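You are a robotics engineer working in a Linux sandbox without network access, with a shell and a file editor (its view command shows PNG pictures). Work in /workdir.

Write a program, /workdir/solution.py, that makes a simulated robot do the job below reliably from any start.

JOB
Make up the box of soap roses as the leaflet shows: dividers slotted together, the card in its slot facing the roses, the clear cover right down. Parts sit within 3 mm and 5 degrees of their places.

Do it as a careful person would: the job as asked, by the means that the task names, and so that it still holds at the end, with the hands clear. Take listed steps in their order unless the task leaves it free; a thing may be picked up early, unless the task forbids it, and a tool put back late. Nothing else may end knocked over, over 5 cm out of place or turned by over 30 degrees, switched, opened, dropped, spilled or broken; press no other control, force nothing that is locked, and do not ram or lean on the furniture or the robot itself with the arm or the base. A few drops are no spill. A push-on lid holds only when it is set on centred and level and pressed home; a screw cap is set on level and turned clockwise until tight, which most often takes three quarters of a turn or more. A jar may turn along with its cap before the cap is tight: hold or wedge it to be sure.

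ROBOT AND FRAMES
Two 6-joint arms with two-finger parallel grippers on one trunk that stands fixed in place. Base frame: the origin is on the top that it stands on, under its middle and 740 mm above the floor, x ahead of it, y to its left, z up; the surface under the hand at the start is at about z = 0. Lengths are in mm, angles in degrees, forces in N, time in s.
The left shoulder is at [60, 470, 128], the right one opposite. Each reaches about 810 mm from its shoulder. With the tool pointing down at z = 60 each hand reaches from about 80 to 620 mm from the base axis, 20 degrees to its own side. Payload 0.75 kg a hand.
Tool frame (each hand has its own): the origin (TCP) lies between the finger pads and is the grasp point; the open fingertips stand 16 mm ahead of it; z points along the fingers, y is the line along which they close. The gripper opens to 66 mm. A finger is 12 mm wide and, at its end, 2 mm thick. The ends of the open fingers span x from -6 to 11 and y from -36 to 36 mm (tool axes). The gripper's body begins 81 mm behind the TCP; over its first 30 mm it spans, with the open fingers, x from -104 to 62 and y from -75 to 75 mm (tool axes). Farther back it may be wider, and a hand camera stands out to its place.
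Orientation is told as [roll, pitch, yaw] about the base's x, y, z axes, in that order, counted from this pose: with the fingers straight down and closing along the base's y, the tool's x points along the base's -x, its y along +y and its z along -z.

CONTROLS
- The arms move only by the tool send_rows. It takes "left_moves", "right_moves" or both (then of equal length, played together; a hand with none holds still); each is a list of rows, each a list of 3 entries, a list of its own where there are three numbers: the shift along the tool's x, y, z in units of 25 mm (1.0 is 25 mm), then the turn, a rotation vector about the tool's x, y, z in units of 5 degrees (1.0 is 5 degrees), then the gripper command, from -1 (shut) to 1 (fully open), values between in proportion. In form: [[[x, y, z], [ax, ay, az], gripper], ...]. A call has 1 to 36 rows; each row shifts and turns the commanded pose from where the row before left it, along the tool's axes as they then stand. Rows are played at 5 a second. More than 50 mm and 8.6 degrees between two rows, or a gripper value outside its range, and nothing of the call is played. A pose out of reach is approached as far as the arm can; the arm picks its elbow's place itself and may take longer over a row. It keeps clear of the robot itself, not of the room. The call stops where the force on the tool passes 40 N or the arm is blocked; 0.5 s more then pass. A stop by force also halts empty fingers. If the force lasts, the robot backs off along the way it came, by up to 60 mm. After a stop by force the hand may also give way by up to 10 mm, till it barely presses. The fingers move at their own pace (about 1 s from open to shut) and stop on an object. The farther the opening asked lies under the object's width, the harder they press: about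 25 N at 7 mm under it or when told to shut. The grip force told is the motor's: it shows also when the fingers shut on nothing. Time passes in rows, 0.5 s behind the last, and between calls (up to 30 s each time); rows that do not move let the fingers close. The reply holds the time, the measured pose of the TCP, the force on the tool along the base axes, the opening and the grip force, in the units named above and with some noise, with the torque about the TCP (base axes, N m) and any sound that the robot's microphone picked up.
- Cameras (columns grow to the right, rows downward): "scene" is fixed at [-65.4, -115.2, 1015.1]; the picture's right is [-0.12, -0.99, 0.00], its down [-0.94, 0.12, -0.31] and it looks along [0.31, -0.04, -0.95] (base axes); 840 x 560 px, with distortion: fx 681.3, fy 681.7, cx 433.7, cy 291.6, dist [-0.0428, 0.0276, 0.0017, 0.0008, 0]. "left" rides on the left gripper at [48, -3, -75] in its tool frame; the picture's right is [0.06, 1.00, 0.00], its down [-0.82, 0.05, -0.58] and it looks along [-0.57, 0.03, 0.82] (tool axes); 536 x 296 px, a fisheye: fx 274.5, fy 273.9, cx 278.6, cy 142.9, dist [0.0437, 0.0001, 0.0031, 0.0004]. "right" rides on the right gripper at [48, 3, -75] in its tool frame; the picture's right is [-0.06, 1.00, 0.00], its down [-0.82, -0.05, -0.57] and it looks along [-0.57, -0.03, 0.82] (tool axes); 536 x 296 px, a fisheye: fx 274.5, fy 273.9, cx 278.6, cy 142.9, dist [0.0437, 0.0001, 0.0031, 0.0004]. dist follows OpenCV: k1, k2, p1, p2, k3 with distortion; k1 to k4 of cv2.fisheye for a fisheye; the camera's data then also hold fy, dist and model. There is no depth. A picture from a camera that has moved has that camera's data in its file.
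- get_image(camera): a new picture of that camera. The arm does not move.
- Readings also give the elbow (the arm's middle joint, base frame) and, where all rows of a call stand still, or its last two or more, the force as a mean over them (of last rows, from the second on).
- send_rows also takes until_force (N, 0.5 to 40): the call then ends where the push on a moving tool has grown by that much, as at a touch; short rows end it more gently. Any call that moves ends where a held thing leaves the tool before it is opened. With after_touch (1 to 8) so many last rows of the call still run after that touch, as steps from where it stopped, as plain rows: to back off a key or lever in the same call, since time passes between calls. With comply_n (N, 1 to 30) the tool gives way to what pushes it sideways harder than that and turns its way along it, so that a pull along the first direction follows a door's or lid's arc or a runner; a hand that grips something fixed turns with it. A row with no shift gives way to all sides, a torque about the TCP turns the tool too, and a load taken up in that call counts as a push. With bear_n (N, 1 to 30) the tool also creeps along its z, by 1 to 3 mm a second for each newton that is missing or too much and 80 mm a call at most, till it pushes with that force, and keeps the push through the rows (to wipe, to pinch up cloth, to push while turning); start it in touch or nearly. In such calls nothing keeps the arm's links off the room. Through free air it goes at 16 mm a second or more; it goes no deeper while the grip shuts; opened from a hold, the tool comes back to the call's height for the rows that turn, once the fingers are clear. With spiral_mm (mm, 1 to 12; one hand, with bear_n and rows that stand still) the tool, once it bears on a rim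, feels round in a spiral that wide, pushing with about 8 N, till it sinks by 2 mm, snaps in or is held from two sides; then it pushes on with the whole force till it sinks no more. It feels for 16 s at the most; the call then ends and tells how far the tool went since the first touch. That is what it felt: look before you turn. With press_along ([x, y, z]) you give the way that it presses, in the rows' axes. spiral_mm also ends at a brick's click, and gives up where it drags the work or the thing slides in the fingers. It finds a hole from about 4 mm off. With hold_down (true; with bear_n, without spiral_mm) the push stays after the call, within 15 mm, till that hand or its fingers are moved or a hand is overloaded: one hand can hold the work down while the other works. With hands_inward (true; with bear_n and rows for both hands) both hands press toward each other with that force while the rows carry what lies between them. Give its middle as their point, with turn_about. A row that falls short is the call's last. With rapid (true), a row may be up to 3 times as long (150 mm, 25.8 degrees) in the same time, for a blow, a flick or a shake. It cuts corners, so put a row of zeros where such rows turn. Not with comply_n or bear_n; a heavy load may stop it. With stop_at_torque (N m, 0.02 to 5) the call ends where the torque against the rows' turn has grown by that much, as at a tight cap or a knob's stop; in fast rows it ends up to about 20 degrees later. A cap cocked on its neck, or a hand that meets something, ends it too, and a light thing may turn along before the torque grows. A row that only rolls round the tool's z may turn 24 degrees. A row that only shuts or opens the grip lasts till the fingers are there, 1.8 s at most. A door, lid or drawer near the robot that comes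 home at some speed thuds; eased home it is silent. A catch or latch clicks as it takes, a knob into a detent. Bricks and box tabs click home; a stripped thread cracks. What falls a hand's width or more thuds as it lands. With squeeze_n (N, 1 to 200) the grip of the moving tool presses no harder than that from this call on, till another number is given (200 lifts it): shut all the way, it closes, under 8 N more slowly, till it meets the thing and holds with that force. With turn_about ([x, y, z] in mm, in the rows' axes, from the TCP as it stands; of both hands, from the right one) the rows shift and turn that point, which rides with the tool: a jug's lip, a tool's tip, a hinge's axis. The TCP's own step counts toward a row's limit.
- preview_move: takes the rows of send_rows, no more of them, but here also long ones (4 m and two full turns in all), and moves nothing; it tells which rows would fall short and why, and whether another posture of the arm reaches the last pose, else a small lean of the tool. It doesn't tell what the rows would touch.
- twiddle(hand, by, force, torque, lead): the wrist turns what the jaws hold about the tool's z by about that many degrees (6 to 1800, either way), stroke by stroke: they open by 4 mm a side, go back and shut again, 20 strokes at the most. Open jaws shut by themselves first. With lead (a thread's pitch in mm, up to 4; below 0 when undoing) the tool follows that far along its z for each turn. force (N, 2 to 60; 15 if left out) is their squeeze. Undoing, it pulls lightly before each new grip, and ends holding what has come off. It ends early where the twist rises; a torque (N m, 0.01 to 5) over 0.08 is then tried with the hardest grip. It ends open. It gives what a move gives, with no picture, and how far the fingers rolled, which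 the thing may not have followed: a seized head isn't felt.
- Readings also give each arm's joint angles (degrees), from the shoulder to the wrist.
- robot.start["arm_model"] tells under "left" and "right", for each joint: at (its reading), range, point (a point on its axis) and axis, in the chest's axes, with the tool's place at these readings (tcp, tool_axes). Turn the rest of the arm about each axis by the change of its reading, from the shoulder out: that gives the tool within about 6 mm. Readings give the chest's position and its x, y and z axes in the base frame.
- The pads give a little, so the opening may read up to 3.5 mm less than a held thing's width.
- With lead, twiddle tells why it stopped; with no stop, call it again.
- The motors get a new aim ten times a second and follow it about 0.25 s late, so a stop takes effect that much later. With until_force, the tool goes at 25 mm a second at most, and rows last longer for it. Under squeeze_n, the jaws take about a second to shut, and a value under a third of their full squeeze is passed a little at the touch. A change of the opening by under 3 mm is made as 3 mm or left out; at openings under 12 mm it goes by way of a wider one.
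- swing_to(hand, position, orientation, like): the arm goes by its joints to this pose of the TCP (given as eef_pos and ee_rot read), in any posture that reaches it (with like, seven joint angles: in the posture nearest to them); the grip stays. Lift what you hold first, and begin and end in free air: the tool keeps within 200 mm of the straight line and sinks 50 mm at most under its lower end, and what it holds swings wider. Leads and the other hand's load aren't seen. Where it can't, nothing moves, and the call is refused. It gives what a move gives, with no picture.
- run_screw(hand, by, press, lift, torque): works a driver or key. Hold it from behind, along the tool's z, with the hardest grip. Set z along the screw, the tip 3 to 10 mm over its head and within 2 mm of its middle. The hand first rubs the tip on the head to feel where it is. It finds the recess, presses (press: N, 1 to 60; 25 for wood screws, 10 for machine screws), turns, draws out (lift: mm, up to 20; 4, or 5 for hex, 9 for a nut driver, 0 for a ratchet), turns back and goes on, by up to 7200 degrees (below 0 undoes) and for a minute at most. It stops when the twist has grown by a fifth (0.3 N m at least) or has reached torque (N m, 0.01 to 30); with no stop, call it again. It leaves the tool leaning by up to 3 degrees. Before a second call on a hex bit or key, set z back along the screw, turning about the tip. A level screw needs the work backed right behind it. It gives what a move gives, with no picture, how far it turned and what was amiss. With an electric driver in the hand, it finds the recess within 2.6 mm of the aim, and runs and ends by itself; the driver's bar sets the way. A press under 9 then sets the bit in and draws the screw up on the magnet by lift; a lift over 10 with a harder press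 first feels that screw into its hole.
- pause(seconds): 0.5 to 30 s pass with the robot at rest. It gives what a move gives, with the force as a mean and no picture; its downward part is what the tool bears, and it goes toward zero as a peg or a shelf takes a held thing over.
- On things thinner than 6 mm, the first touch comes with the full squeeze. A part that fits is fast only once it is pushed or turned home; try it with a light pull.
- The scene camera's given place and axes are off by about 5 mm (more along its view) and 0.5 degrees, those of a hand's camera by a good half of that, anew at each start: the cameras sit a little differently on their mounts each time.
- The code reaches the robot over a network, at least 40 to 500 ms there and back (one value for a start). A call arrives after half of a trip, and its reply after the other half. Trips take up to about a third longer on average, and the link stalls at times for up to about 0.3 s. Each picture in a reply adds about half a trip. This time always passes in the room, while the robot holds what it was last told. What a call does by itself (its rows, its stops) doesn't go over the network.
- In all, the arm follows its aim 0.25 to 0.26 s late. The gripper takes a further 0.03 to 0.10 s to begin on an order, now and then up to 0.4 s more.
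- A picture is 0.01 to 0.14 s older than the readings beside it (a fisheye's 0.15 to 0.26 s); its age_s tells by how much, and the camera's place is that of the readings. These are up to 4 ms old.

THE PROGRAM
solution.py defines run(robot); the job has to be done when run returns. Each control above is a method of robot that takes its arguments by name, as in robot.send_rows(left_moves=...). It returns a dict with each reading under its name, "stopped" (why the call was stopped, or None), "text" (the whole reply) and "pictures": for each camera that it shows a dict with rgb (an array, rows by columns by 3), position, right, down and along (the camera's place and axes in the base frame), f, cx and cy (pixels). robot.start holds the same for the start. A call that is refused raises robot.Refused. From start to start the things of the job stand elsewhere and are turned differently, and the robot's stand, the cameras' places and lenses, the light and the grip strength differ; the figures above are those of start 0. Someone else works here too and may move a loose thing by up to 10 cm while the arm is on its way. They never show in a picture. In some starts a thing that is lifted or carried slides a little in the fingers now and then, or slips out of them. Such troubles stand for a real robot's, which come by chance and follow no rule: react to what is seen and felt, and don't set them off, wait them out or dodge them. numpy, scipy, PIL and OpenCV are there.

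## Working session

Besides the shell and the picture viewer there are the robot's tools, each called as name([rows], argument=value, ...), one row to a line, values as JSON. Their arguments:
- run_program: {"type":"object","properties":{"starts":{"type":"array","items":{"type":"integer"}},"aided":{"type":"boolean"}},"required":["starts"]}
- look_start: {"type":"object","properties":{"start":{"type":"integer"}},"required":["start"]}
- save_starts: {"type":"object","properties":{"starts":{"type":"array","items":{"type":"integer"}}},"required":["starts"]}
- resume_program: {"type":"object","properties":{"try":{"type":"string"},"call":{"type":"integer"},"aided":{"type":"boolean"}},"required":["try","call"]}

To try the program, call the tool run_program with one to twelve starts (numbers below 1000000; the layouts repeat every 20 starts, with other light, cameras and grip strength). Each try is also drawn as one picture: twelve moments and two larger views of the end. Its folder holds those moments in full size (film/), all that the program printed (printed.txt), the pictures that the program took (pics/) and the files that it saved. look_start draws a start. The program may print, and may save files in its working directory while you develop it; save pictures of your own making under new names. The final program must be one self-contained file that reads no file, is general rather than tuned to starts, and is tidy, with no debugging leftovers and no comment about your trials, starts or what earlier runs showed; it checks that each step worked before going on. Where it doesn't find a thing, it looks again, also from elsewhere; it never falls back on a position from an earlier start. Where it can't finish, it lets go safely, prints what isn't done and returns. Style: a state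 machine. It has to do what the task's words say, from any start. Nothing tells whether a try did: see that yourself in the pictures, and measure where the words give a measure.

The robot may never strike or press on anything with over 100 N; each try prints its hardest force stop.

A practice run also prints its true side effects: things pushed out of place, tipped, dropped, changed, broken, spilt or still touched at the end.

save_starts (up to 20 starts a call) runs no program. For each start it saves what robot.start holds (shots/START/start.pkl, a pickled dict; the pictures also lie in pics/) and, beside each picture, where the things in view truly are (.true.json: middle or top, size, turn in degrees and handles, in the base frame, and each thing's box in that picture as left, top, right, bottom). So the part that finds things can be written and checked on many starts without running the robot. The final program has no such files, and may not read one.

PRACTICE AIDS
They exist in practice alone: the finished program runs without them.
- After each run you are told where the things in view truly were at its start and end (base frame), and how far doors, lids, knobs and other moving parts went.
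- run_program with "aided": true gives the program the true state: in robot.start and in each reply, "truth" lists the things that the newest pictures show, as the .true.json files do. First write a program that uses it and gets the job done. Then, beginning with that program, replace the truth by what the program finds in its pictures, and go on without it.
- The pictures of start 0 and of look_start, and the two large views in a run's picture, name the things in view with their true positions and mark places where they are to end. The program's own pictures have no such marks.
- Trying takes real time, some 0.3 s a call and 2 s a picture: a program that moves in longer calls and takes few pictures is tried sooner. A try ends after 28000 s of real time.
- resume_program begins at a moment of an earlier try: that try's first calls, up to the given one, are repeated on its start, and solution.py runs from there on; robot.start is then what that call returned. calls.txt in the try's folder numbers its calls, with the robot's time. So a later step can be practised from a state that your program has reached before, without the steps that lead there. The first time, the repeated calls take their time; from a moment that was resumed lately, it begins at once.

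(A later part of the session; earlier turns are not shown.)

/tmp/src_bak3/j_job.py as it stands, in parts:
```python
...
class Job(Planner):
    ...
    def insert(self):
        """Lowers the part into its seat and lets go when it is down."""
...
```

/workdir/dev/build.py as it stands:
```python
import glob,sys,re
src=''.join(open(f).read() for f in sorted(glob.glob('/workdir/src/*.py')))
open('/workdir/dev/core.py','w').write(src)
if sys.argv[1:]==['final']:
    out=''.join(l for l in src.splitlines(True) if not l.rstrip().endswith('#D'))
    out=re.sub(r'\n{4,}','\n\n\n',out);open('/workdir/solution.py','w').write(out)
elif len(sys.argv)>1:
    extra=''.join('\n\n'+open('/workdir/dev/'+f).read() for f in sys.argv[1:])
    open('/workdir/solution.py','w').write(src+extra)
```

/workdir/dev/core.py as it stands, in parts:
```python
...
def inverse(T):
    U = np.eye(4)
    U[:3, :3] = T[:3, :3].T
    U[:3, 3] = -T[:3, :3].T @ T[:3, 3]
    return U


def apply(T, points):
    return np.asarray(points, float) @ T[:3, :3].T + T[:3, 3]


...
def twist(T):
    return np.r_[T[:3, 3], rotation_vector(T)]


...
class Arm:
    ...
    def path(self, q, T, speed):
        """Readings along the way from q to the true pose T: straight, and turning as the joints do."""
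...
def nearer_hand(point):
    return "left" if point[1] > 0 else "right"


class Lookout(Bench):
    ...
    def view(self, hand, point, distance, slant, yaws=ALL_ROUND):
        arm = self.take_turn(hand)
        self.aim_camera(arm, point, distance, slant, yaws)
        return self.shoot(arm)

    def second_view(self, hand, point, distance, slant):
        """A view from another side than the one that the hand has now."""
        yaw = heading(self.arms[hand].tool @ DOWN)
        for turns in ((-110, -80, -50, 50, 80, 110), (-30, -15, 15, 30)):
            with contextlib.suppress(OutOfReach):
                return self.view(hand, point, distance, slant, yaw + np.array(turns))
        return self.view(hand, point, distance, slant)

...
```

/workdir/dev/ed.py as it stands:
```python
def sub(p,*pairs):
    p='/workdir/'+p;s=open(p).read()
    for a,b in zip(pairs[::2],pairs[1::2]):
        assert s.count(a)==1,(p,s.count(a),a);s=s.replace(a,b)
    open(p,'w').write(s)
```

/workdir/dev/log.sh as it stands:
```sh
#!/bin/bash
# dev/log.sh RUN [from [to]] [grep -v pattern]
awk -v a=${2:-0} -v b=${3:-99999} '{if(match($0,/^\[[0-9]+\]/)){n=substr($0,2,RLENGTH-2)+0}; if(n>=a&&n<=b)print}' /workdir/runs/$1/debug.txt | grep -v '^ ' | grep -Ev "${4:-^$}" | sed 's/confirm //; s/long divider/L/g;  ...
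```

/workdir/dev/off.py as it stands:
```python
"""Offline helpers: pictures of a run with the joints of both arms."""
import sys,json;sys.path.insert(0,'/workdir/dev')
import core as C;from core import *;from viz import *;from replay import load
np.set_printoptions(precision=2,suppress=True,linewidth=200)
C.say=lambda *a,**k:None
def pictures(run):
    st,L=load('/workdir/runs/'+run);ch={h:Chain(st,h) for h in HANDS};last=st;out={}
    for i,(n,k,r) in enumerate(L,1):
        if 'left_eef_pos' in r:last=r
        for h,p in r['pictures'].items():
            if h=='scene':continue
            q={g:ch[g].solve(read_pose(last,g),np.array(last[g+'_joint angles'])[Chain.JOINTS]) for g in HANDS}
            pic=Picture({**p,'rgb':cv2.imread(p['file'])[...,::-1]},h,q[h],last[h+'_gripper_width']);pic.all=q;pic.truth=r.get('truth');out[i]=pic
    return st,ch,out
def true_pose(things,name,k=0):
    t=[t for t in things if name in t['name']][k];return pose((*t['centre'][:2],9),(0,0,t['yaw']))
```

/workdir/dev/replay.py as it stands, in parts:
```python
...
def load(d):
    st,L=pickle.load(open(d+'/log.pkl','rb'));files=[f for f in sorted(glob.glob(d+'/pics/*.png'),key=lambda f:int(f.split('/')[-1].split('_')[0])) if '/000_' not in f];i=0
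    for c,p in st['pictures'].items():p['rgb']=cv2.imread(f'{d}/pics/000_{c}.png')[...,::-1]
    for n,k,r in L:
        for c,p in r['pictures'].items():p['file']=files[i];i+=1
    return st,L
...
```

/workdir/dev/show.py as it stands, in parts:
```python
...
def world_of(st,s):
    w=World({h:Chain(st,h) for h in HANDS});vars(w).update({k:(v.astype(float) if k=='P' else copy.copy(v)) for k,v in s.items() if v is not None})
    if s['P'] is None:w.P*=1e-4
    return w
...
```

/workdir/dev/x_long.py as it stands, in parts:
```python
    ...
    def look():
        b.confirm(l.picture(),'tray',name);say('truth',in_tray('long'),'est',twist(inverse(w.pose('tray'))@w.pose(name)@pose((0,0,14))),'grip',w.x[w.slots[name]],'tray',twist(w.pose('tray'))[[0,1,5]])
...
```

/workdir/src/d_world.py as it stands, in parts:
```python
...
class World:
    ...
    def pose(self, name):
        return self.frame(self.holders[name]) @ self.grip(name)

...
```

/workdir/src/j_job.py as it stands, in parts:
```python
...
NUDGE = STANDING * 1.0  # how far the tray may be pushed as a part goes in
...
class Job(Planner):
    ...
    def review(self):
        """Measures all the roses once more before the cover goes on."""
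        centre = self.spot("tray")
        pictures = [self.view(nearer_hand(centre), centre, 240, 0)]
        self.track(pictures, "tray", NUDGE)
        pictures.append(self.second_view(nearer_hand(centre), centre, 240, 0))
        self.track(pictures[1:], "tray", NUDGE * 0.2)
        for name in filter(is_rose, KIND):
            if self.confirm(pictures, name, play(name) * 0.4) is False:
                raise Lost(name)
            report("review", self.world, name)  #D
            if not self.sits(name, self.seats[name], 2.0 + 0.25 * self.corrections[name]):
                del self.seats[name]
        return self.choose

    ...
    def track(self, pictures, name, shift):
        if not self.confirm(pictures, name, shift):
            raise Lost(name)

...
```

View /workdir/dev/a.png

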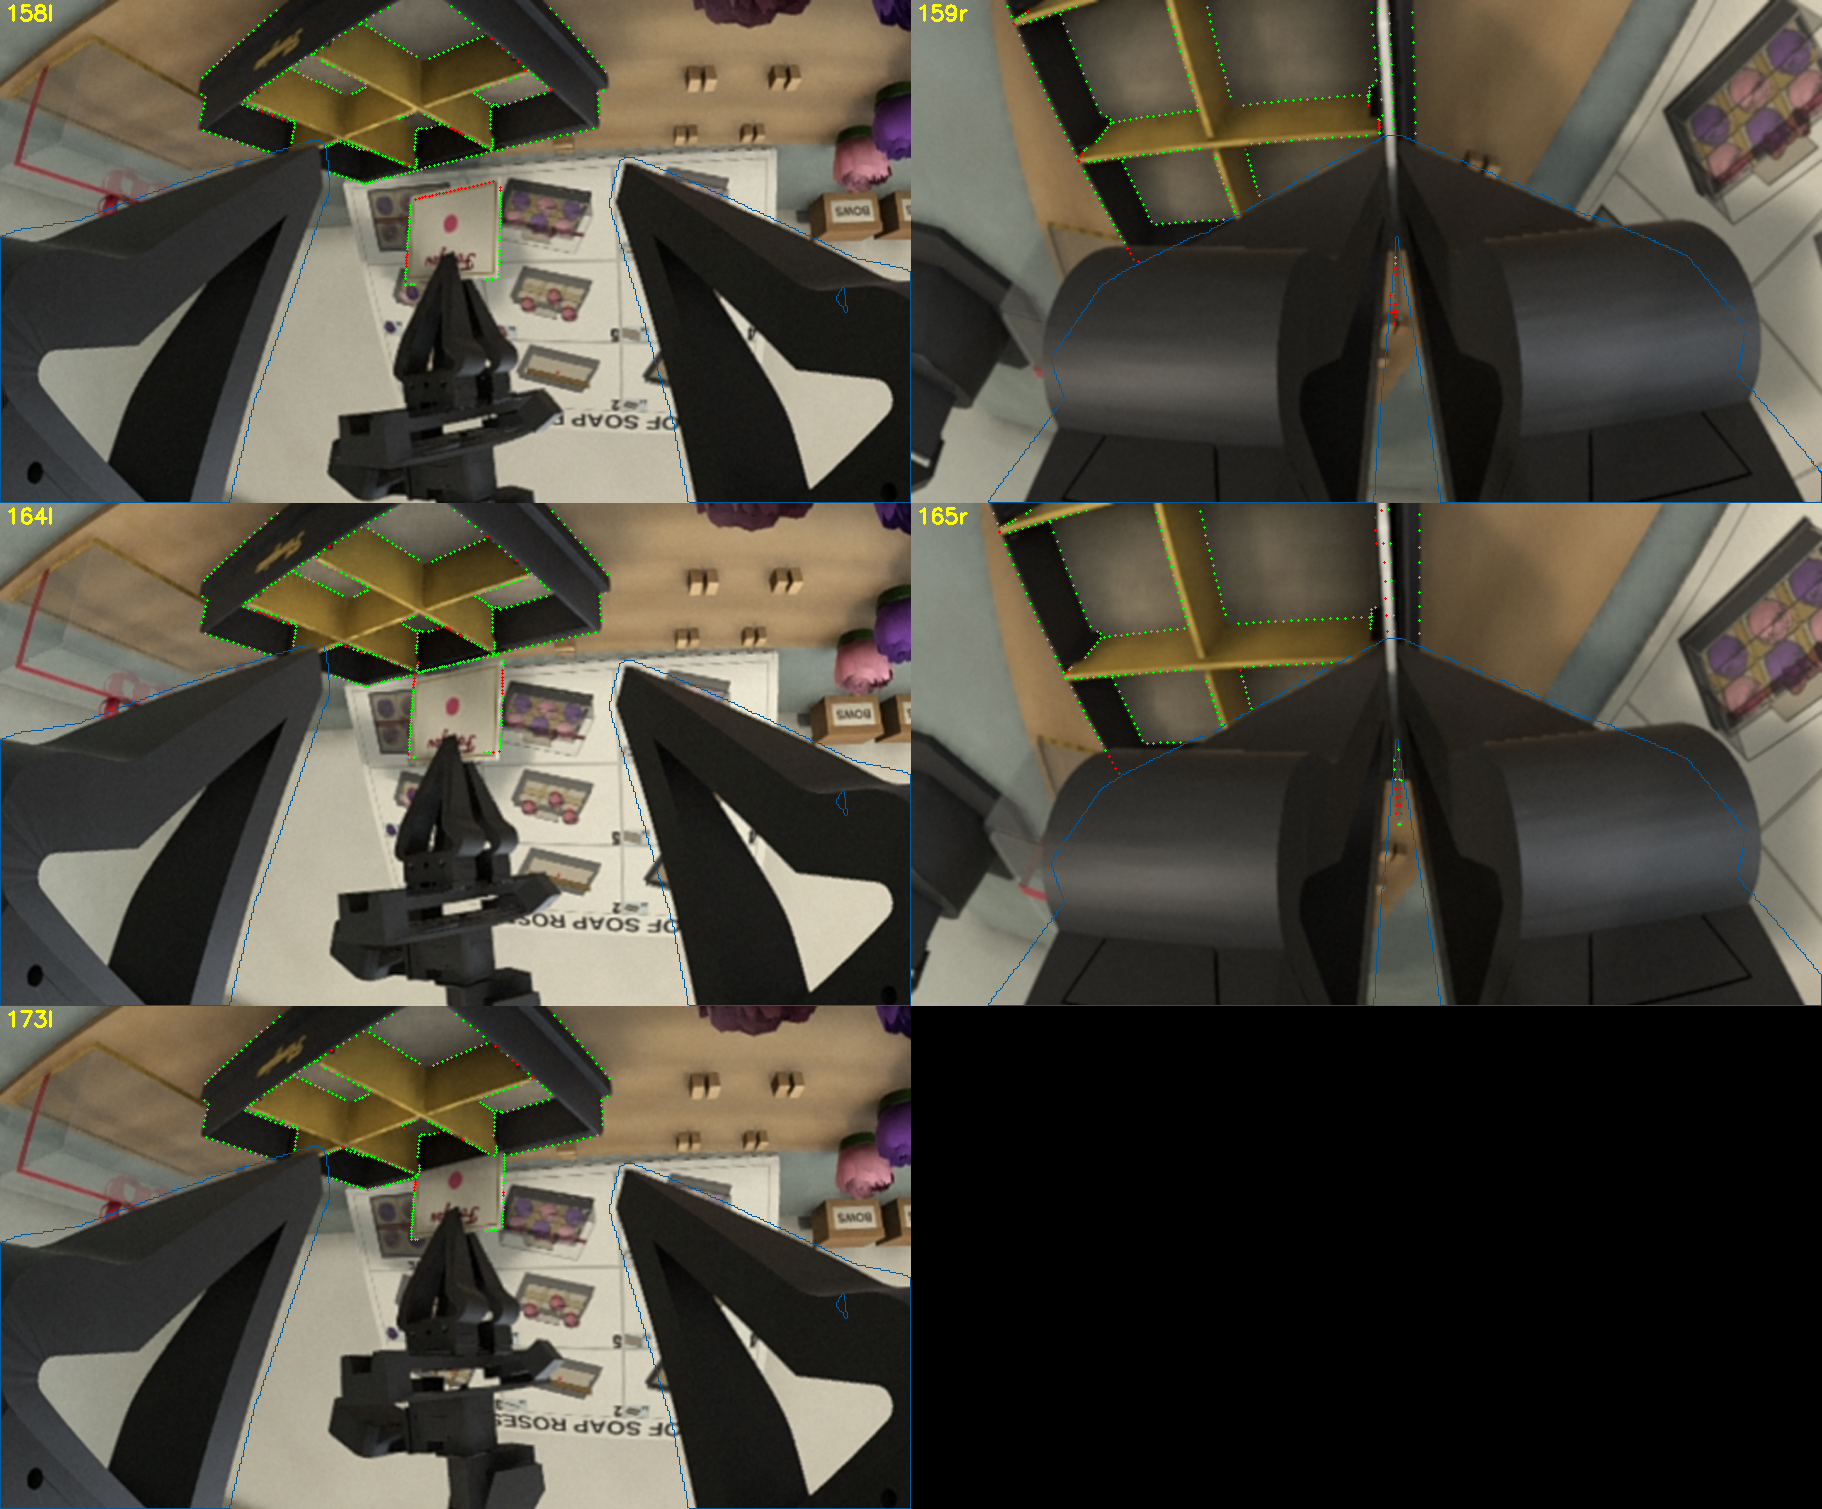

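```bash
cd /workdir && export OMP_NUM_THREADS=1 OPENBLAS_NUM_THREADS=1; python dev/show.py 020_start37 s3 188:268:110:310:200 >/dev/null; cp dev/a.png /tmp/a1.png; python dev/show.py 020_start36 s3 c1 400:268:110:310:200 >/dev/null; python -c "
import cv2,numpy as np;a=cv2.imread('/tmp/a1.png');b=cv2.imread('/workdir/dev/a.png');cv2.imwrite('/workdir/dev/a.png',np.hstack([a[:600,:930],b[:600,:930]]))"; python - <<'EOF'
import sys;sys.path.insert(0,'/workdir/dev')
from show import *
import pickle
d='/workdir/runs/020_start37';st,L=load(d)
for kind,c,s,tags,name,sl in pickle.load(open(d+'/snaps.pkl','rb')):
    if name=='card' and c>=178 and kind=='post':w=world_of(st,s);U=inverse(w.pose('tray'))@w.pose('card');print(c,tags[0][:2],apply(U,(0,0,29)),twist(U)[3:])
for c in (188,200,300,400,len(L)):
    print(c,[(t['name'],t['centre'],t['yaw'],t['tilt']) for t in next(r['truth'] for n,k,r in L[:c][::-1] if any('card' in t['name'] for t in r.get('truth') or [])) if 'card' in t['name'] or 'tray' in t['name'] or 'divider' in t['name']])
EOF
```

```text
178 (177, 'left') [ 0.87 64.72 40.86] [ 0.57  0.6  -0.88]
178 (178, 'right') [ 1.1  64.93 40.93] [ 0.22  0.64 -0.45]
184 (183, 'left') [ 1.07 65.84 39.5 ] [-2.36  0.02  0.27]
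184 (184, 'right') [ 0.4  64.52 39.63] [-2.29  0.   -0.07]
188 (188, 'right') [ 0.94 64.32 39.66] [-1.96 -0.02 -0.25]
188 [('gift tray', [331.0, -190.0, 27.0], -71.0, 0), ('long divider', [329.0, -191.0, 33.0], 109.0, 0), ('short divider', [318.0, -162.0, 33.0], 19.0, 0), ('short divider', [338.0, -221.0, 33.0], 18.0, 0), ('message card', [394.0, -171.0, 48.0], -71.0, 0)]
200 [('gift tray', [331.0, -190.0, 27.0], -71.0, 0), ('long divider', [329.0, -191.0, 33.0], 109.0, 0), ('short divider', [318.0, -162.0, 33.0], 19.0, 0), ('short divider', [338.0, -221.0, 33.0], 18.0, 0), ('message card', [394.0, -171.0, 48.0], -71.0, 0)]
300 [('gift tray', [331.0, -190.0, 27.0], -71.0, 0), ('long divider', [329.0, -191.0, 33.0], 109.0, 0), ('short divider', [318.0, -162.0, 33.0], 19.0, 0), ('short divider', [338.0, -221.0, 33.0], 18.0, 0), ('message card', [394.0, -171.0, 48.0], -71.0, 0)]
400 [('gift tray', [331.0, -190.0, 27.0], -71.0, 0), ('long divider', [329.0, -191.0, 33.0], 109.0, 0), ('short divider', [318.0, -162.0, 33.0], 19.0, 0), ('short divider', [338.0, -221.0, 33.0], 18.0, 0), ('message card', [394.0, -171.0, 48.0], -71.0, 0)]
508 [('gift tray', [331.0, -190.0, 27.0], -71.0, 0), ('long divider', [329.0, -192.0, 33.0], 109.0, 0), ('short divider', [319.0, -162.0, 33.0], 19.0, 0), ('short divider', [338.0, -221.0, 33.0], 19.0, 1), ('message card', [394.0, -171.0, 48.0], -71.0, 0)]
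```

View /workdir/dev/a.png

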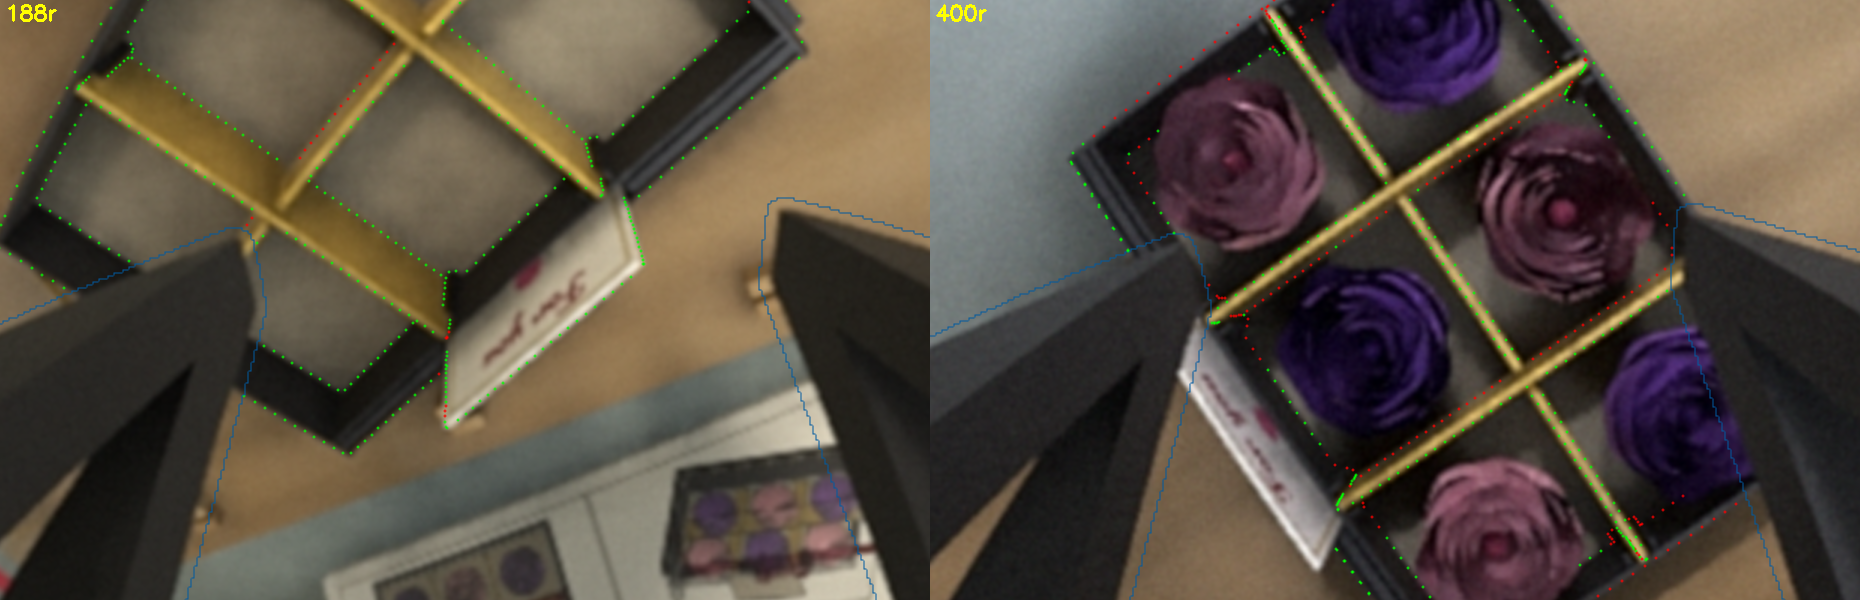

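```bash
cd /workdir && export OMP_NUM_THREADS=1 OPENBLAS_NUM_THREADS=1; cat > /tmp/e7.py <<'EOF'
import sys;sys.path.insert(0,'/workdir/dev')
from ed import sub
sub('src/j_job.py','''        pictures = [self.view(nearer_hand(centre), centre, 240, 0)]
        self.track(pictures, "tray", NUDGE)
        pictures.append(self.second_view(nearer_hand(centre), centre, 240, 0))
        self.track(pictures[1:], "tray", NUDGE * 0.2)
''','''        pictures = [look(nearer_hand(centre), centre, 240, 0) for look in (self.view, self.second_view)]
        self.track(pictures, "tray", NUDGE)
''')
EOF
python /tmp/e7.py; dev/log.sh 020_start33 104 122 | cut -c1-130; dev/log.sh 020_start28 82 112 | cut -c1-130;  dev/log.sh 020_start32 40 68 | cut -c1-130
```

```text
[104] S2 True 69/83 3/3 66/80
[104] before grip S2 [-226. 123.1 14.1] -89.5 r0.8 p-0.1 true [-225.8 124. 14. ] -90 t0
[106] down 9 [-0.9 0.7 0.4]
[107] down 0 [-0.3 1.2 -0.2]
[107] at grip [-0.31 1.19 -0.17 0.27 -0.05 0.05]
[108] shut 15.8 [-1.01 0.57 -2.45 -0.09 0.04 -0.18]
[111] !! the S2 is not where it should be
[111] == recover
[112] == search
[115] tray True 51/51 7/7 43/43
[117] tray True 176/191 32/32 144/158
[117] search S2 1.0 [408.86 36.75 1.61] [-1. -4.]
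[117] == choose
[117] plan 3.5 S2 [31.5 -3. ] right [-28. 0. 15.5 0. -20. 0. ] True
[117] == pick
[120] S2 True 68/99 16/16 52/83
[122] S2 True 66/80 3/3 63/77
[122] before grip S2 [-226. 122.5 14.1] -89.4 r0.9 p-0.1 true [-224.8 123.9 14. ] -90 t0
[83] tray True 278/324 60/85 218/239
[83] S1 True 139/152 35/41 104/111
[83] sight S1 [-34.3 -4.5 69. ] 89.7 r-0.3 p0.1 true [-35. -3.6 69. ] 89 t0
[83] == line_up
[88] tray True 261/304 56/76 205/228
[88] S1 True 142/149 42/46 100/103
[88] sight S1 [-30.9 -1. 61.5] -89.8 r-0.2 p0.7 true [-31.6 -1.1 62. ] -90 t1
[89] down 31 [-1.6 -0.5 -6.5]
[92] == slide_in
[93] down 26.0 [0.9 -1.5 2.6]
[94] down 20.6 [1. -1.4 3.8]
[95] down 15.2 [1. -1.9 5.4]
[96] tray True 162/192 29/34 133/158
[96] S1 True 74/91 29/39 45/52
[96] sight S1 [-31.4 -0.8 45.6] -89.7 r0.5 p-1.3 true [-32.7 -2.5 45. ] -89 t1
[96] !! the S1 has caught on an edge
[96] == recover
[97] == search
[97] == carry
[104] tray True 286/313 92/113 193/200
[104] S1 True 112/118 15/16 97/102
[104] sight S1 [-33.5 -4.3 78.5] -89.5 r-0.1 p-1.0 true [-33.9 -4.3 78. ] -89 t1
[104] == line_up
[107] tray True 248/278 80/103 168/175
[107] S1 True 116/119 15/17 101/102
[107] sight S1 [-32.3 -1.3 59.4] -89.8 r0.1 p0.2 true [-32.5 -1.5 59. ] -90 t0
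[108] down 31 [0.6 -1.4 0.8]
[109] == slide_in
[110] down 26.0 [-0.2 -0.2 2.4]
[111] down 20.6 [0. 0.8 1. ]
[112] down 15.2 [-0.7 0.1 2.1]
[42] tray True 261/277 104/116 157/161
[42] L True 156/172 19/20 137/152
[42] sight L [0.6 -2.6 70.5] -0.0 r0.2 p-0.1 true [0.8 -2.9 70. ] 0 t1
[42] == line_up
[45] tray True 265/287 91/107 174/180
[45] L True 128/173 17/20 111/153
[45] sight L [0.4 -3.6 58.4] 0.1 r0.3 p-0.4 true [0.1 -4.1 58. ] 0 t1
[46] down 28.5 [-0.5 -1.8 -0.7]
[48] == slide_in
[49] down 23.5 [1.8 2.5 1.1]
[50] down 18.6 [3. 2.7 3.8]
[51] down 13.7 [3.3 3.3 8.4]
[52] tray True 165/172 67/74 98/98
[52] L True 96/106 16/16 80/90
[52] sight L [1.4 0.6 47.3] -0.5 r0.8 p-0.2 true [1.9 0.6 46. ] -1 t1
[52] !! the L has caught on an edge
[52] == recover
[53] == search
[53] == carry
[58] tray True 332/346 126/134 206/212
[58] L True 148/188 23/27 125/161
[58] sight L [1. -2.5 71.6] 0.3 r0.1 p-0.8 true [0.8 -2.9 72. ] 0 t1
[58] == line_up
[63] tray True 252/274 94/110 158/164
[63] L True 151/180 18/27 133/153
[63] sight L [0.7 -3.3 58.1] -0.2 r-0.5 p0.3 true [0.8 -2.9 58. ] -1 t0
[64] down 28.5 [0.3 -2.5 -0.5]
```

```bash
cd /workdir && python dev/build.py rec.py && python dev/lint.py
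```

```text
undefined set()
no such attr set()
unused {'__add__', '__repr__', 'truth', 'os', 'in_tray', '__getattr__'}
long [1971, 1972, 1989, 1995, 2001, 2002, 2018, 2019]
```

run_program(starts=[54,61,62,64,66,69,71,74,75,76,78,79], aided=true)

```text
start 54: the program ran to its end; ended at 1299 s after 591 calls; force stops 0; side effects: none; picture: runs/021_start54/film.png
truly, at the start (base frame, mm): gift tray middle [282.0, -201.0, 27.0], turned 27.0 degrees; long divider middle [458.0, -168.0, 23.0], turned -89.0 degrees; short divider middle [411.0, -18.0, 23.0], turned 1.0 degrees; short divider middle [410.0, 32.0, 23.0], turned 1.0 degrees; pink soap rose middle [256.0, -20.0, 30.0], turned -89.0 degrees; purple soap rose middle [255.0, 50.0, 29.0], turned -39.0 degrees; pink soap rose middle [254.0, 120.0, 30.0], turned 11.0 degrees; purple soap rose middle [324.0, 121.0, 29.0], turned 61.0 degrees; pink soap rose middle [460.0, 138.0, 30.0], turned 7.0 degrees; purple soap rose middle [392.0, 122.0, 29.0], turned 161.0 degrees; message card middle [459.0, -383.0, 38.0], turned -89.0 degrees; clear cover middle [331.0, -404.0, 52.0], turned 1.0 degrees; soap rose board middle [353.0, -169.0, 9.0], turned -89.0 degrees; soap rose leaflet middle [611.0, -130.0, 133.0], turned -90.0 degrees; kraft stock box middle [688.0, 204.0, 23.0], turned -88.0 degrees
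truly, at the end (base frame, mm): gift tray middle [289.0, -205.0, 27.0], turned 28.0 degrees; long divider middle [291.0, -208.0, 33.0], turned -152.0 degrees; short divider middle [263.0, -223.0, 33.0], turned 118.0 degrees; short divider middle [318.0, -193.0, 33.0], turned 118.0 degrees; pink soap rose middle [306.0, -235.0, 40.0], turned -99.0 degrees; purple soap rose middle [250.0, -267.0, 39.0], turned 33.0 degrees; pink soap rose middle [220.0, -211.0, 39.0], turned 177.0 degrees; purple soap rose middle [276.0, -179.0, 39.0], turned -136.0 degrees; pink soap rose middle [331.0, -149.0, 39.0], turned 178.0 degrees; purple soap rose middle [361.0, -206.0, 39.0], turned 145.0 degrees; message card middle [257.0, -147.0, 48.0], turned 28.0 degrees; clear cover middle [289.0, -206.0, 62.0], turned 29.0 degrees; soap rose board middle [353.0, -170.0, 9.0], turned -89.0 degrees
The box is made up.

start 61: the program ran to its end; ended at 1075 s after 563 calls; force stops 0; side effects: none; picture: runs/021_start61/film.png
truly, at the start (base frame, mm): gift tray middle [267.0, -125.0, 27.0], turned 40.0 degrees; long divider middle [450.0, -85.0, 23.0], turned -92.0 degrees; short divider middle [410.0, 66.0, 23.0], turned -2.0 degrees; short divider middle [412.0, 116.0, 23.0], turned -2.0 degrees; pink soap rose middle [255.0, 72.0, 30.0], turned -92.0 degrees; purple soap rose middle [258.0, 142.0, 29.0], turned -42.0 degrees; pink soap rose middle [260.0, 212.0, 30.0], turned 8.0 degrees; purple soap rose middle [330.0, 209.0, 29.0], turned 58.0 degrees; pink soap rose middle [465.0, 204.0, 30.0], turned 108.0 degrees; purple soap rose middle [398.0, 207.0, 29.0], turned 158.0 degrees; message card middle [441.0, -300.0, 38.0], turned -92.0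 degrees; clear cover middle [298.0, -368.0, 52.0], turned 180.0 degrees; soap rose board middle [345.0, -82.0, 9.0], turned -92.0 degrees; soap rose leaflet middle [613.0, -53.0, 133.0], turned -89.0 degrees
truly, at the end (base frame, mm): gift tray middle [269.0, -128.0, 27.0], turned 41.0 degrees; long divider middle [271.0, -130.0, 33.0], turned 41.0 degrees; short divider middle [295.0, -109.0, 33.0], turned -49.0 degrees; short divider middle [247.0, -151.0, 33.0], turned -49.0 degrees; pink soap rose middle [203.0, -147.0, 39.0], turned 132.0 degrees; purple soap rose middle [250.0, -105.0, 39.0], turned 132.0 degrees; pink soap rose middle [298.0, -64.0, 39.0], turned -83.0 degrees; purple soap rose middle [341.0, -113.0, 39.0], turned 55.0 degrees; pink soap rose middle [292.0, -153.0, 40.0], turned 101.0 degrees; purple soap rose middle [245.0, -194.0, 39.0], turned 61.0 degrees; message card middle [228.0, -79.0, 48.0], turned 41.0 degrees; clear cover middle [270.0, -128.0, 62.0], turned -139.0 degrees; soap rose board middle [345.0, -82.0, 9.0], turned -92.0 degrees
The box is made up.

start 62: the program ran to its end; ended at 973 s after 454 calls; force stops 0; side effects: none; picture: runs/021_start62/film.png
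truly, at the start (base frame, mm): gift tray middle [257.0, -135.0, 27.0], turned -104.0 degrees; long divider middle [409.0, -117.0, 23.0], turned -89.0 degrees; short divider middle [363.0, 32.0, 23.0], turned 1.0 degrees; short divider middle [362.0, 82.0, 23.0], turned 1.0 degrees; pink soap rose middle [208.0, 31.0, 30.0], turned -89.0 degrees; purple soap rose middle [207.0, 101.0, 29.0], turned -39.0 degrees; pink soap rose middle [206.0, 171.0, 30.0], turned 11.0 degrees; purple soap rose middle [276.0, 171.0, 29.0], turned 61.0 degrees; pink soap rose middle [411.0, 173.0, 30.0], turned 111.0 degrees; purple soap rose middle [344.0, 172.0, 29.0], turned 161.0 degrees; message card middle [411.0, -332.0, 38.0], turned -89.0 degrees; clear cover middle [299.0, -431.0, 52.0], turned -54.0 degrees; soap rose board middle [304.0, -118.0, 9.0], turned -89.0 degrees; soap rose leaflet middle [570.0, -116.0, 133.0], turned -88.0 degrees; kraft stock box middle [638.0, 254.0, 23.0], turned -88.0 degrees; kraft stock box middle [638.0, 346.0, 23.0], turned -94.0 degrees
truly, at the end (base frame, mm): gift tray middle [257.0, -135.0, 27.0], turned -103.0 degrees; long divider middle [255.0, -134.0, 33.0], turned -103.0 degrees; short divider middle [247.0, -165.0, 33.0], turned -13.0 degrees; short divider middle [262.0, -103.0, 33.0], turned -13.0 degrees; pink soap rose middle [271.0, -202.0, 40.0], turned -148.0 degrees; purple soap rose middle [209.0, -187.0, 39.0], turned -81.0 degrees; pink soap rose middle [298.0, -80.0, 40.0], turned -47.0 degrees; purple soap rose middle [238.0, -66.0, 39.0], turned 4.0 degrees; pink soap rose middle [222.0, -127.0, 40.0], turned -38.0 degrees; purple soap rose middle [286.0, -140.0, 39.0], turned 1.0 degrees; message card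 middle [320.0, -149.0, 48.0], turned -103.0 degrees; clear cover middle [257.0, -135.0, 62.0], turned -103.0 degrees; soap rose board middle [304.0, -118.0, 9.0], turned -89.0 degrees
The box is made up.

start 64: the program ran to its end; ended at 995 s after 547 calls; force stops 0; side effects: none; picture: runs/021_start64/film.png
truly, at the start (base frame, mm): gift tray middle [315.0, -148.0, 27.0], turned -88.0 degrees; long divider middle [462.0, -142.0, 23.0], turned -88.0 degrees; short divider middle [411.0, 6.0, 23.0], turned 2.0 degrees; short divider middle [409.0, 56.0, 23.0], turned 2.0 degrees; pink soap rose middle [256.0, 0.0, 30.0], turned -88.0 degrees; purple soap rose middle [254.0, 70.0, 29.0], turned -38.0 degrees; pink soap rose middle [251.0, 140.0, 30.0], turned 12.0 degrees; purple soap rose middle [321.0, 143.0, 29.0], turned 62.0 degrees; pink soap rose middle [456.0, 148.0, 30.0], turned 112.0 degrees; purple soap rose middle [389.0, 145.0, 29.0], turned 162.0 degrees; message card middle [468.0, -357.0, 38.0], turned -88.0 degrees; clear cover middle [313.0, -443.0, 51.0], turned -21.0 degrees; soap rose board middle [357.0, -146.0, 9.0], turned -88.0 degrees; soap rose leaflet middle [621.0, -178.0, 133.0], turned -91.0 degrees; kraft stock box middle [688.0, 204.0, 23.0], turned -88.0 degrees; kraft stock box middle [688.0, 296.0, 23.0], turned -94.0 degrees
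truly, at the end (base frame, mm): gift tray middle [314.0, -147.0, 27.0], turned -87.0 degrees; long divider middle [311.0, -148.0, 33.0], turned 93.0 degrees; short divider middle [309.0, -116.0, 33.0], turned 3.0 degrees; short divider middle [312.0, -179.0, 33.0], turned 3.0 degrees; pink soap rose middle [279.0, -150.0, 40.0], turned -133.0 degrees; purple soap rose middle [343.0, -144.0, 39.0], turned -36.0 degrees; pink soap rose middle [338.0, -83.0, 40.0], turned 62.0 degrees; purple soap rose middle [276.0, -87.0, 39.0], turned -162.0 degrees; pink soap rose middle [346.0, -209.0, 40.0], turned -113.0 degrees; purple soap rose middle [282.0, -212.0, 39.0], turned 122.0 degrees; message card middle [383.0, -145.0, 48.0], turned -87.0 degrees; clear cover middle [315.0, -147.0, 62.0], turned -87.0 degrees; soap rose board middle [357.0, -146.0, 9.0], turned -88.0 degrees
The box is made up.

start 66: the program ran to its end; ended at 684 s after 276 calls; force stops 0; side effects: none; picture: runs/021_start66/film.png
truly, at the start (base frame, mm): gift tray middle [301.0, -167.0, 27.0], turned -91.0 degrees; long divider middle [448.0, -169.0, 23.0], turned -91.0 degrees; short divider middle [405.0, -19.0, 23.0], turned -1.0 degrees; short divider middle [406.0, 31.0, 23.0], turned -1.0 degrees; pink soap rose middle [250.0, -16.0, 30.0], turned -91.0 degrees; purple soap rose middle [251.0, 54.0, 29.0], turned -41.0 degrees; pink soap rose middle [252.0, 124.0, 30.0], turned 9.0 degrees; purple soap rose middle [322.0, 123.0, 29.0], turned 59.0 degrees; pink soap rose middle [457.0, 121.0, 30.0], turned 109.0 degrees; purple soap rose middle [390.0, 122.0, 29.0], turned 159.0 degrees; message card middle [444.0, -384.0, 38.0], turned -91.0 degrees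; clear cover middle [261.0, -397.0, 52.0], turned 99.0 degrees; soap rose board middle [343.0, -168.0, 9.0], turned -91.0 degrees; soap rose leaflet middle [622.0, -92.0, 133.0], turned -91.0 degrees; kraft stock box middle [688.0, 204.0, 23.0], turned -88.0 degrees
truly, at the end (base frame, mm): gift tray middle [303.0, -169.0, 27.0], turned -91.0 degrees; long divider middle [300.0, -169.0, 33.0], turned 89.0 degrees; short divider middle [301.0, -137.0, 33.0], turned 0.0 degrees; short divider middle [300.0, -200.0, 33.0], turned -1.0 degrees; pink soap rose middle [250.0, -16.0, 30.0], turned -91.0 degrees; purple soap rose middle [251.0, 54.0, 29.0], turned -41.0 degrees; pink soap rose middle [252.0, 124.0, 30.0], turned 9.0 degrees; purple soap rose middle [322.0, 123.0, 29.0], turned 59.0 degrees; pink soap rose middle [457.0, 121.0, 30.0], turned 109.0 degrees; purple soap rose middle [390.0, 122.0, 29.0], turned 159.0 degrees; message card middle [409.0, -172.0, 10.0], turned -91.0 degrees; clear cover middle [260.0, -397.0, 52.0], turned 99.0 degrees; soap rose board middle [342.0, -167.0, 9.0], turned -91.0 degrees
Not done: card, pink rose 1, pink rose 2, pink rose 3, purple rose 1, purple rose 2, purple rose 3, cover (the card is not where it should be).

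start 69: the program ran to its end; ended at 1140 s after 544 calls; force stops 0; side effects: none; picture: runs/021_start69/film.png
truly, at the start (base frame, mm): gift tray middle [317.0, -156.0, 27.0], turned -88.0 degrees; long divider middle [464.0, -151.0, 23.0], turned -88.0 degrees; short divider middle [414.0, -2.0, 23.0], turned 2.0 degrees; short divider middle [413.0, 48.0, 23.0], turned 2.0 degrees; pink soap rose middle [260.0, -7.0, 30.0], turned -88.0 degrees; purple soap rose middle [257.0, 62.0, 29.0], turned -38.0 degrees; pink soap rose middle [255.0, 132.0, 30.0], turned 12.0 degrees; purple soap rose middle [325.0, 135.0, 29.0], turned 62.0 degrees; pink soap rose middle [460.0, 139.0, 30.0], turned 112.0 degrees; purple soap rose middle [393.0, 137.0, 29.0], turned 162.0 degrees; message card middle [470.0, -366.0, 38.0], turned -88.0 degrees; clear cover middle [308.0, -395.0, 52.0], turned -175.0 degrees; soap rose board middle [359.0, -154.0, 9.0], turned -88.0 degrees; soap rose leaflet middle [620.0, -150.0, 133.0], turned -90.0 degrees; kraft stock box middle [688.0, 204.0, 23.0], turned -88.0 degrees; kraft stock box middle [688.0, 296.0, 23.0], turned -94.0 degrees
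truly, at the end (base frame, mm): gift tray middle [319.0, -154.0, 27.0], turned -88.0 degrees; long divider middle [316.0, -155.0, 33.0], turned 92.0 degrees; short divider middle [315.0, -123.0, 33.0], turned 2.0 degrees; short divider middle [317.0, -186.0, 33.0], turned 2.0 degrees; pink soap rose middle [284.0, -155.0, 40.0], turned -132.0 degrees; purple soap rose middle [288.0, -217.0, 39.0], turned -24.0 degrees; pink soap rose middle [347.0, -91.0, 40.0], turned 152.0 degrees; purple soap rose middle [350.0, -153.0, 39.0], turned 68.0 degrees; pink soap rose middle [350.0, -215.0, 40.0], turned -117.0 degrees; purple soap rose middle [282.0, -92.0, 39.0], turned 120.0 degrees; message card middle [382.0, -153.0, 48.0], turned -88.0 degrees; clear cover middle [319.0, -155.0, 62.0], turned 93.0 degrees; soap rose board middle [359.0, -155.0, 9.0], turned -88.0 degrees
The box is made up.

start 71: the program ran to its end; ended at 1000 s after 544 calls; force stops 0; side effects: none; picture: runs/021_start71/film.png
truly, at the start (base frame, mm): gift tray middle [311.0, -246.0, 27.0], turned -4.0 degrees; long divider middle [457.0, -147.0, 23.0], turned -90.0 degrees; short divider middle [412.0, 3.0, 23.0], turned 0.0 degrees; short divider middle [412.0, 53.0, 23.0], turned 0.0 degrees; pink soap rose middle [257.0, 3.0, 30.0], turned -90.0 degrees; purple soap rose middle [257.0, 73.0, 29.0], turned -40.0 degrees; pink soap rose middle [257.0, 143.0, 30.0], turned 10.0 degrees; purple soap rose middle [327.0, 143.0, 29.0], turned 60.0 degrees; pink soap rose middle [462.0, 143.0, 30.0], turned 110.0 degrees; purple soap rose middle [395.0, 143.0, 29.0], turned 160.0 degrees; message card middle [456.0, -362.0, 38.0], turned -90.0 degrees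; clear cover middle [316.0, -451.0, 52.0], turned 171.0 degrees; soap rose board middle [352.0, -147.0, 9.0], turned -90.0 degrees; soap rose leaflet middle [606.0, -142.0, 133.0], turned -91.0 degrees; kraft stock box middle [688.0, 204.0, 23.0], turned -88.0 degrees; kraft stock box middle [688.0, 296.0, 23.0], turned -94.0 degrees
truly, at the end (base frame, mm): gift tray middle [315.0, -246.0, 27.0], turned -4.0 degrees; long divider middle [315.0, -249.0, 33.0], turned 176.0 degrees; short divider middle [284.0, -248.0, 33.0], turned 86.0 degrees; short divider middle [346.0, -251.0, 33.0], turned -94.0 degrees; pink soap rose middle [382.0, -221.0, 40.0], turned -136.0 degrees; purple soap rose middle [251.0, -276.0, 39.0], turned -59.0 degrees; pink soap rose middle [255.0, -214.0, 40.0], turned 144.0 degrees; purple soap rose middle [319.0, -217.0, 39.0], turned -1.0 degrees; pink soap rose middle [313.0, -281.0, 40.0], turned -31.0 degrees; purple soap rose middle [376.0, -287.0, 39.0], turned -154.0 degrees; message card middle [319.0, -181.0, 48.0], turned -4.0 degrees; clear cover middle [316.0, -246.0, 62.0], turned 176.0 degrees; soap rose board middle [352.0, -147.0, 9.0], turned -90.0 degrees
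The box is made up.

start 74: the program ran to its end; ended at 1116 s after 503 calls; force stops 0; side effects: none; picture: runs/021_start74/film.png
truly, at the start (base frame, mm): gift tray middle [282.0, -201.0, 27.0], turned 27.0 degrees; long divider middle [458.0, -168.0, 23.0], turned -89.0 degrees; short divider middle [411.0, -18.0, 23.0], turned 1.0 degrees; short divider middle [410.0, 32.0, 23.0], turned 1.0 degrees; pink soap rose middle [256.0, -20.0, 30.0], turned -89.0 degrees; purple soap rose middle [255.0, 50.0, 29.0], turned -39.0 degrees; pink soap rose middle [254.0, 120.0, 30.0], turned 11.0 degrees; purple soap rose middle [324.0, 121.0, 29.0], turned 61.0 degrees; pink soap rose middle [460.0, 138.0, 30.0], turned 7.0 degrees; purple soap rose middle [392.0, 122.0, 29.0], turned 161.0 degrees; message card middle [459.0, -383.0, 38.0], turned -89.0 degrees; clear cover middle [331.0, -404.0, 52.0], turned 1.0 degrees; soap rose board middle [353.0, -169.0, 9.0], turned -89.0 degrees; soap rose leaflet middle [611.0, -130.0, 133.0], turned -90.0 degrees; kraft stock box middle [688.0, 204.0, 23.0], turned -88.0 degrees; kraft stock box middle [688.0, 296.0, 23.0], turned -94.0 degrees
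truly, at the end (base frame, mm): gift tray middle [285.0, -203.0, 27.0], turned 27.0 degrees; long divider middle [286.0, -206.0, 33.0], turned -153.0 degrees; short divider middle [314.0, -191.0, 33.0], turned 117.0 degrees; short divider middle [259.0, -220.0, 33.0], turned 117.0 degrees; pink soap rose middle [327.0, -149.0, 39.0], turned -98.0 degrees; purple soap rose middle [272.0, -176.0, 39.0], turned 121.0 degrees; pink soap rose middle [217.0, -206.0, 39.0], turned 172.0 degrees; purple soap rose middle [245.0, -263.0, 39.0], turned 134.0 degrees; pink soap rose middle [301.0, -234.0, 40.0], turned 87.0 degrees; purple soap rose middle [357.0, -205.0, 39.0], turned 143.0 degrees; message card middle [254.0, -144.0, 48.0], turned 27.0 degrees; clear cover middle [284.0, -204.0, 62.0], turned 27.0 degrees; soap rose board middle [352.0, -171.0, 9.0], turned -89.0 degrees
The box is made up.

start 75: the program ran to its end; ended at 1006 s after 521 calls; force stops 0; side effects: none; picture: runs/021_start75/film.png
truly, at the start (base frame, mm): gift tray middle [224.0, -132.0, 27.0], turned -149.0 degrees; long divider middle [411.0, -110.0, 23.0], turned -89.0 degrees; short divider middle [364.0, 39.0, 23.0], turned 1.0 degrees; short divider middle [363.0, 89.0, 23.0], turned 1.0 degrees; pink soap rose middle [209.0, 37.0, 30.0], turned -89.0 degrees; purple soap rose middle [208.0, 107.0, 29.0], turned -39.0 degrees; pink soap rose middle [207.0, 177.0, 30.0], turned 11.0 degrees; purple soap rose middle [277.0, 178.0, 29.0], turned 61.0 degrees; pink soap rose middle [412.0, 180.0, 30.0], turned 111.0 degrees; purple soap rose middle [345.0, 179.0, 29.0], turned 161.0 degrees; message card middle [412.0, -325.0, 38.0], turned -89.0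 degrees; clear cover middle [284.0, -347.0, 52.0], turned 1.0 degrees; soap rose board middle [306.0, -112.0, 9.0], turned -89.0 degrees; soap rose leaflet middle [567.0, -148.0, 133.0], turned -91.0 degrees; kraft stock box middle [638.0, 254.0, 23.0], turned -88.0 degrees; kraft stock box middle [638.0, 346.0, 23.0], turned -94.0 degrees
truly, at the end (base frame, mm): gift tray middle [225.0, -138.0, 27.0], turned -148.0 degrees; long divider middle [223.0, -136.0, 33.0], turned -148.0 degrees; short divider middle [197.0, -152.0, 33.0], turned -58.0 degrees; short divider middle [250.0, -120.0, 33.0], turned -58.0 degrees; pink soap rose middle [294.0, -130.0, 40.0], turned -103.0 degrees; purple soap rose middle [240.0, -164.0, 39.0], turned 158.0 degrees; pink soap rose middle [208.0, -108.0, 40.0], turned -89.0 degrees; purple soap rose middle [261.0, -75.0, 39.0], turned -42.0 degrees; pink soap rose middle [187.0, -196.0, 39.0], turned 97.0 degrees; purple soap rose middle [154.0, -140.0, 39.0], turned -29.0 degrees; message card middle [258.0, -192.0, 48.0], turned -148.0 degrees; clear cover middle [225.0, -139.0, 62.0], turned 31.0 degrees; soap rose board middle [306.0, -111.0, 9.0], turned -89.0 degrees
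The box is made up.

start 76: the program ran to its end; ended at 1032 s after 496 calls; force stops 0; side effects: none; picture: runs/021_start76/film.png
truly, at the start (base frame, mm): gift tray middle [277.0, -76.0, 27.0], turned -178.0 degrees; long divider middle [450.0, -99.0, 23.0], turned -89.0 degrees; short divider middle [403.0, 50.0, 23.0], turned 1.0 degrees; short divider middle [402.0, 100.0, 23.0], turned 1.0 degrees; pink soap rose middle [248.0, 48.0, 30.0], turned -89.0 degrees; purple soap rose middle [247.0, 118.0, 29.0], turned -39.0 degrees; pink soap rose middle [246.0, 188.0, 30.0], turned 11.0 degrees; purple soap rose middle [316.0, 189.0, 29.0], turned 61.0 degrees; pink soap rose middle [450.0, 191.0, 30.0], turned 111.0 degrees; purple soap rose middle [384.0, 190.0, 29.0], turned 161.0 degrees; message card middle [453.0, -314.0, 38.0], turned -89.0 degrees; clear cover middle [307.0, -422.0, 51.0], turned -37.0 degrees; soap rose board middle [345.0, -101.0, 9.0], turned -89.0 degrees; soap rose leaflet middle [603.0, -96.0, 133.0], turned -88.0 degrees; kraft stock box middle [688.0, 254.0, 23.0], turned -88.0 degrees; kraft stock box middle [688.0, 346.0, 23.0], turned -94.0 degrees
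truly, at the end (base frame, mm): gift tray middle [279.0, -81.0, 27.0], turned -178.0 degrees; long divider middle [279.0, -78.0, 33.0], turned -178.0 degrees; short divider middle [247.0, -80.0, 33.0], turned -88.0 degrees; short divider middle [310.0, -77.0, 33.0], turned -88.0 degrees; pink soap rose middle [217.0, -112.0, 39.0], turned -94.0 degrees; purple soap rose middle [280.0, -109.0, 39.0], turned -127.0 degrees; pink soap rose middle [343.0, -108.0, 40.0], turned 119.0 degrees; purple soap rose middle [341.0, -45.0, 39.0], turned 18.0 degrees; pink soap rose middle [278.0, -46.0, 40.0], turned -21.0 degrees; purple soap rose middle [214.0, -50.0, 39.0], turned -60.0 degrees; message card middle [283.0, -144.0, 48.0], turned -178.0 degrees; clear cover middle [279.0, -82.0, 62.0], turned 2.0 degrees; soap rose board middle [346.0, -101.0, 9.0], turned -89.0 degrees
The box is made up.

start 78: the program ran to its end; ended at 1120 s after 580 calls; force stops 0; side effects: none; picture: runs/021_start78/film.png
truly, at the start (base frame, mm): gift tray middle [327.0, -168.0, 27.0], turned -93.0 degrees; long divider middle [456.0, -137.0, 23.0], turned -90.0 degrees; short divider middle [412.0, 14.0, 23.0], turned 0.0 degrees; short divider middle [413.0, 64.0, 23.0], turned 0.0 degrees; pink soap rose middle [257.0, 15.0, 30.0], turned -90.0 degrees; purple soap rose middle [258.0, 85.0, 29.0], turned -40.0 degrees; pink soap rose middle [259.0, 155.0, 30.0], turned 10.0 degrees; purple soap rose middle [329.0, 154.0, 29.0], turned 60.0 degrees; pink soap rose middle [464.0, 153.0, 30.0], turned 110.0 degrees; purple soap rose middle [397.0, 154.0, 29.0], turned 160.0 degrees; message card middle [453.0, -352.0, 38.0], turned -90.0 degrees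; clear cover middle [324.0, -371.0, 52.0], turned 0.0 degrees; soap rose board middle [351.0, -136.0, 9.0], turned -90.0 degrees; soap rose leaflet middle [613.0, -113.0, 133.0], turned -90.0 degrees; kraft stock box middle [688.0, 254.0, 23.0], turned -88.0 degrees
truly, at the end (base frame, mm): gift tray middle [338.0, -163.0, 27.0], turned -92.0 degrees; long divider middle [336.0, -163.0, 33.0], turned 88.0 degrees; short divider middle [335.0, -194.0, 33.0], turned -2.0 degrees; short divider middle [337.0, -132.0, 33.0], turned -2.0 degrees; pink soap rose middle [366.0, -227.0, 40.0], turned -137.0 degrees; purple soap rose middle [366.0, -165.0, 39.0], turned -147.0 degrees; pink soap rose middle [302.0, -161.0, 40.0], turned 34.0 degrees; purple soap rose middle [304.0, -100.0, 39.0], turned -167.0 degrees; pink soap rose middle [369.0, -100.0, 40.0], turned -29.0 degrees; purple soap rose middle [303.0, -224.0, 39.0], turned 114.0 degrees; message card middle [404.0, -165.0, 48.0], turned -92.0 degrees; clear cover middle [339.0, -164.0, 62.0], turned -92.0 degrees; soap rose board middle [351.0, -137.0, 9.0], turned -90.0 degrees
The box is made up.

start 79: the program ran to its end; ended at 885 s after 490 calls; force stops 0; side effects: none; picture: runs/021_start79/film.png
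truly, at the start (base frame, mm): gift tray middle [298.0, -150.0, 27.0], turned -90.0 degrees; long divider middle [445.0, -150.0, 23.0], turned -90.0 degrees; short divider middle [400.0, 0.0, 23.0], turned 0.0 degrees; short divider middle [400.0, 50.0, 23.0], turned 0.0 degrees; pink soap rose middle [245.0, 0.0, 30.0], turned -90.0 degrees; purple soap rose middle [245.0, 70.0, 29.0], turned -40.0 degrees; pink soap rose middle [245.0, 140.0, 30.0], turned 10.0 degrees; purple soap rose middle [315.0, 140.0, 29.0], turned 60.0 degrees; pink soap rose middle [450.0, 140.0, 30.0], turned 110.0 degrees; purple soap rose middle [383.0, 140.0, 29.0], turned 160.0 degrees; message card middle [444.0, -365.0, 38.0], turned -90.0 degrees; clear cover middle [294.0, -470.0, 52.0], turned -124.0 degrees; soap rose board middle [340.0, -150.0, 9.0], turned -90.0 degrees; soap rose leaflet middle [621.0, -220.0, 133.0], turned -90.0 degrees; kraft stock box middle [688.0, 204.0, 23.0], turned -88.0 degrees
truly, at the end (base frame, mm): gift tray middle [300.0, -147.0, 27.0], turned -90.0 degrees; long divider middle [298.0, -147.0, 33.0], turned -90.0 degrees; short divider middle [298.0, -116.0, 33.0], turned 0.0 degrees; short divider middle [297.0, -178.0, 33.0], turned 0.0 degrees; pink soap rose middle [331.0, -210.0, 40.0], turned -135.0 degrees; purple soap rose middle [266.0, -210.0, 39.0], turned -29.0 degrees; pink soap rose middle [329.0, -83.0, 40.0], turned 60.0 degrees; purple soap rose middle [265.0, -85.0, 39.0], turned 15.0 degrees; pink soap rose middle [267.0, -147.0, 40.0], turned -116.0 degrees; purple soap rose middle [328.0, -145.0, 39.0], turned 38.0 degrees; message card middle [364.0, -148.0, 48.0], turned -90.0 degrees; clear cover middle [300.0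, -147.0, 62.0], turned -90.0 degrees; soap rose board middle [340.0, -150.0, 9.0], turned -90.0 degrees
The box is made up.
```

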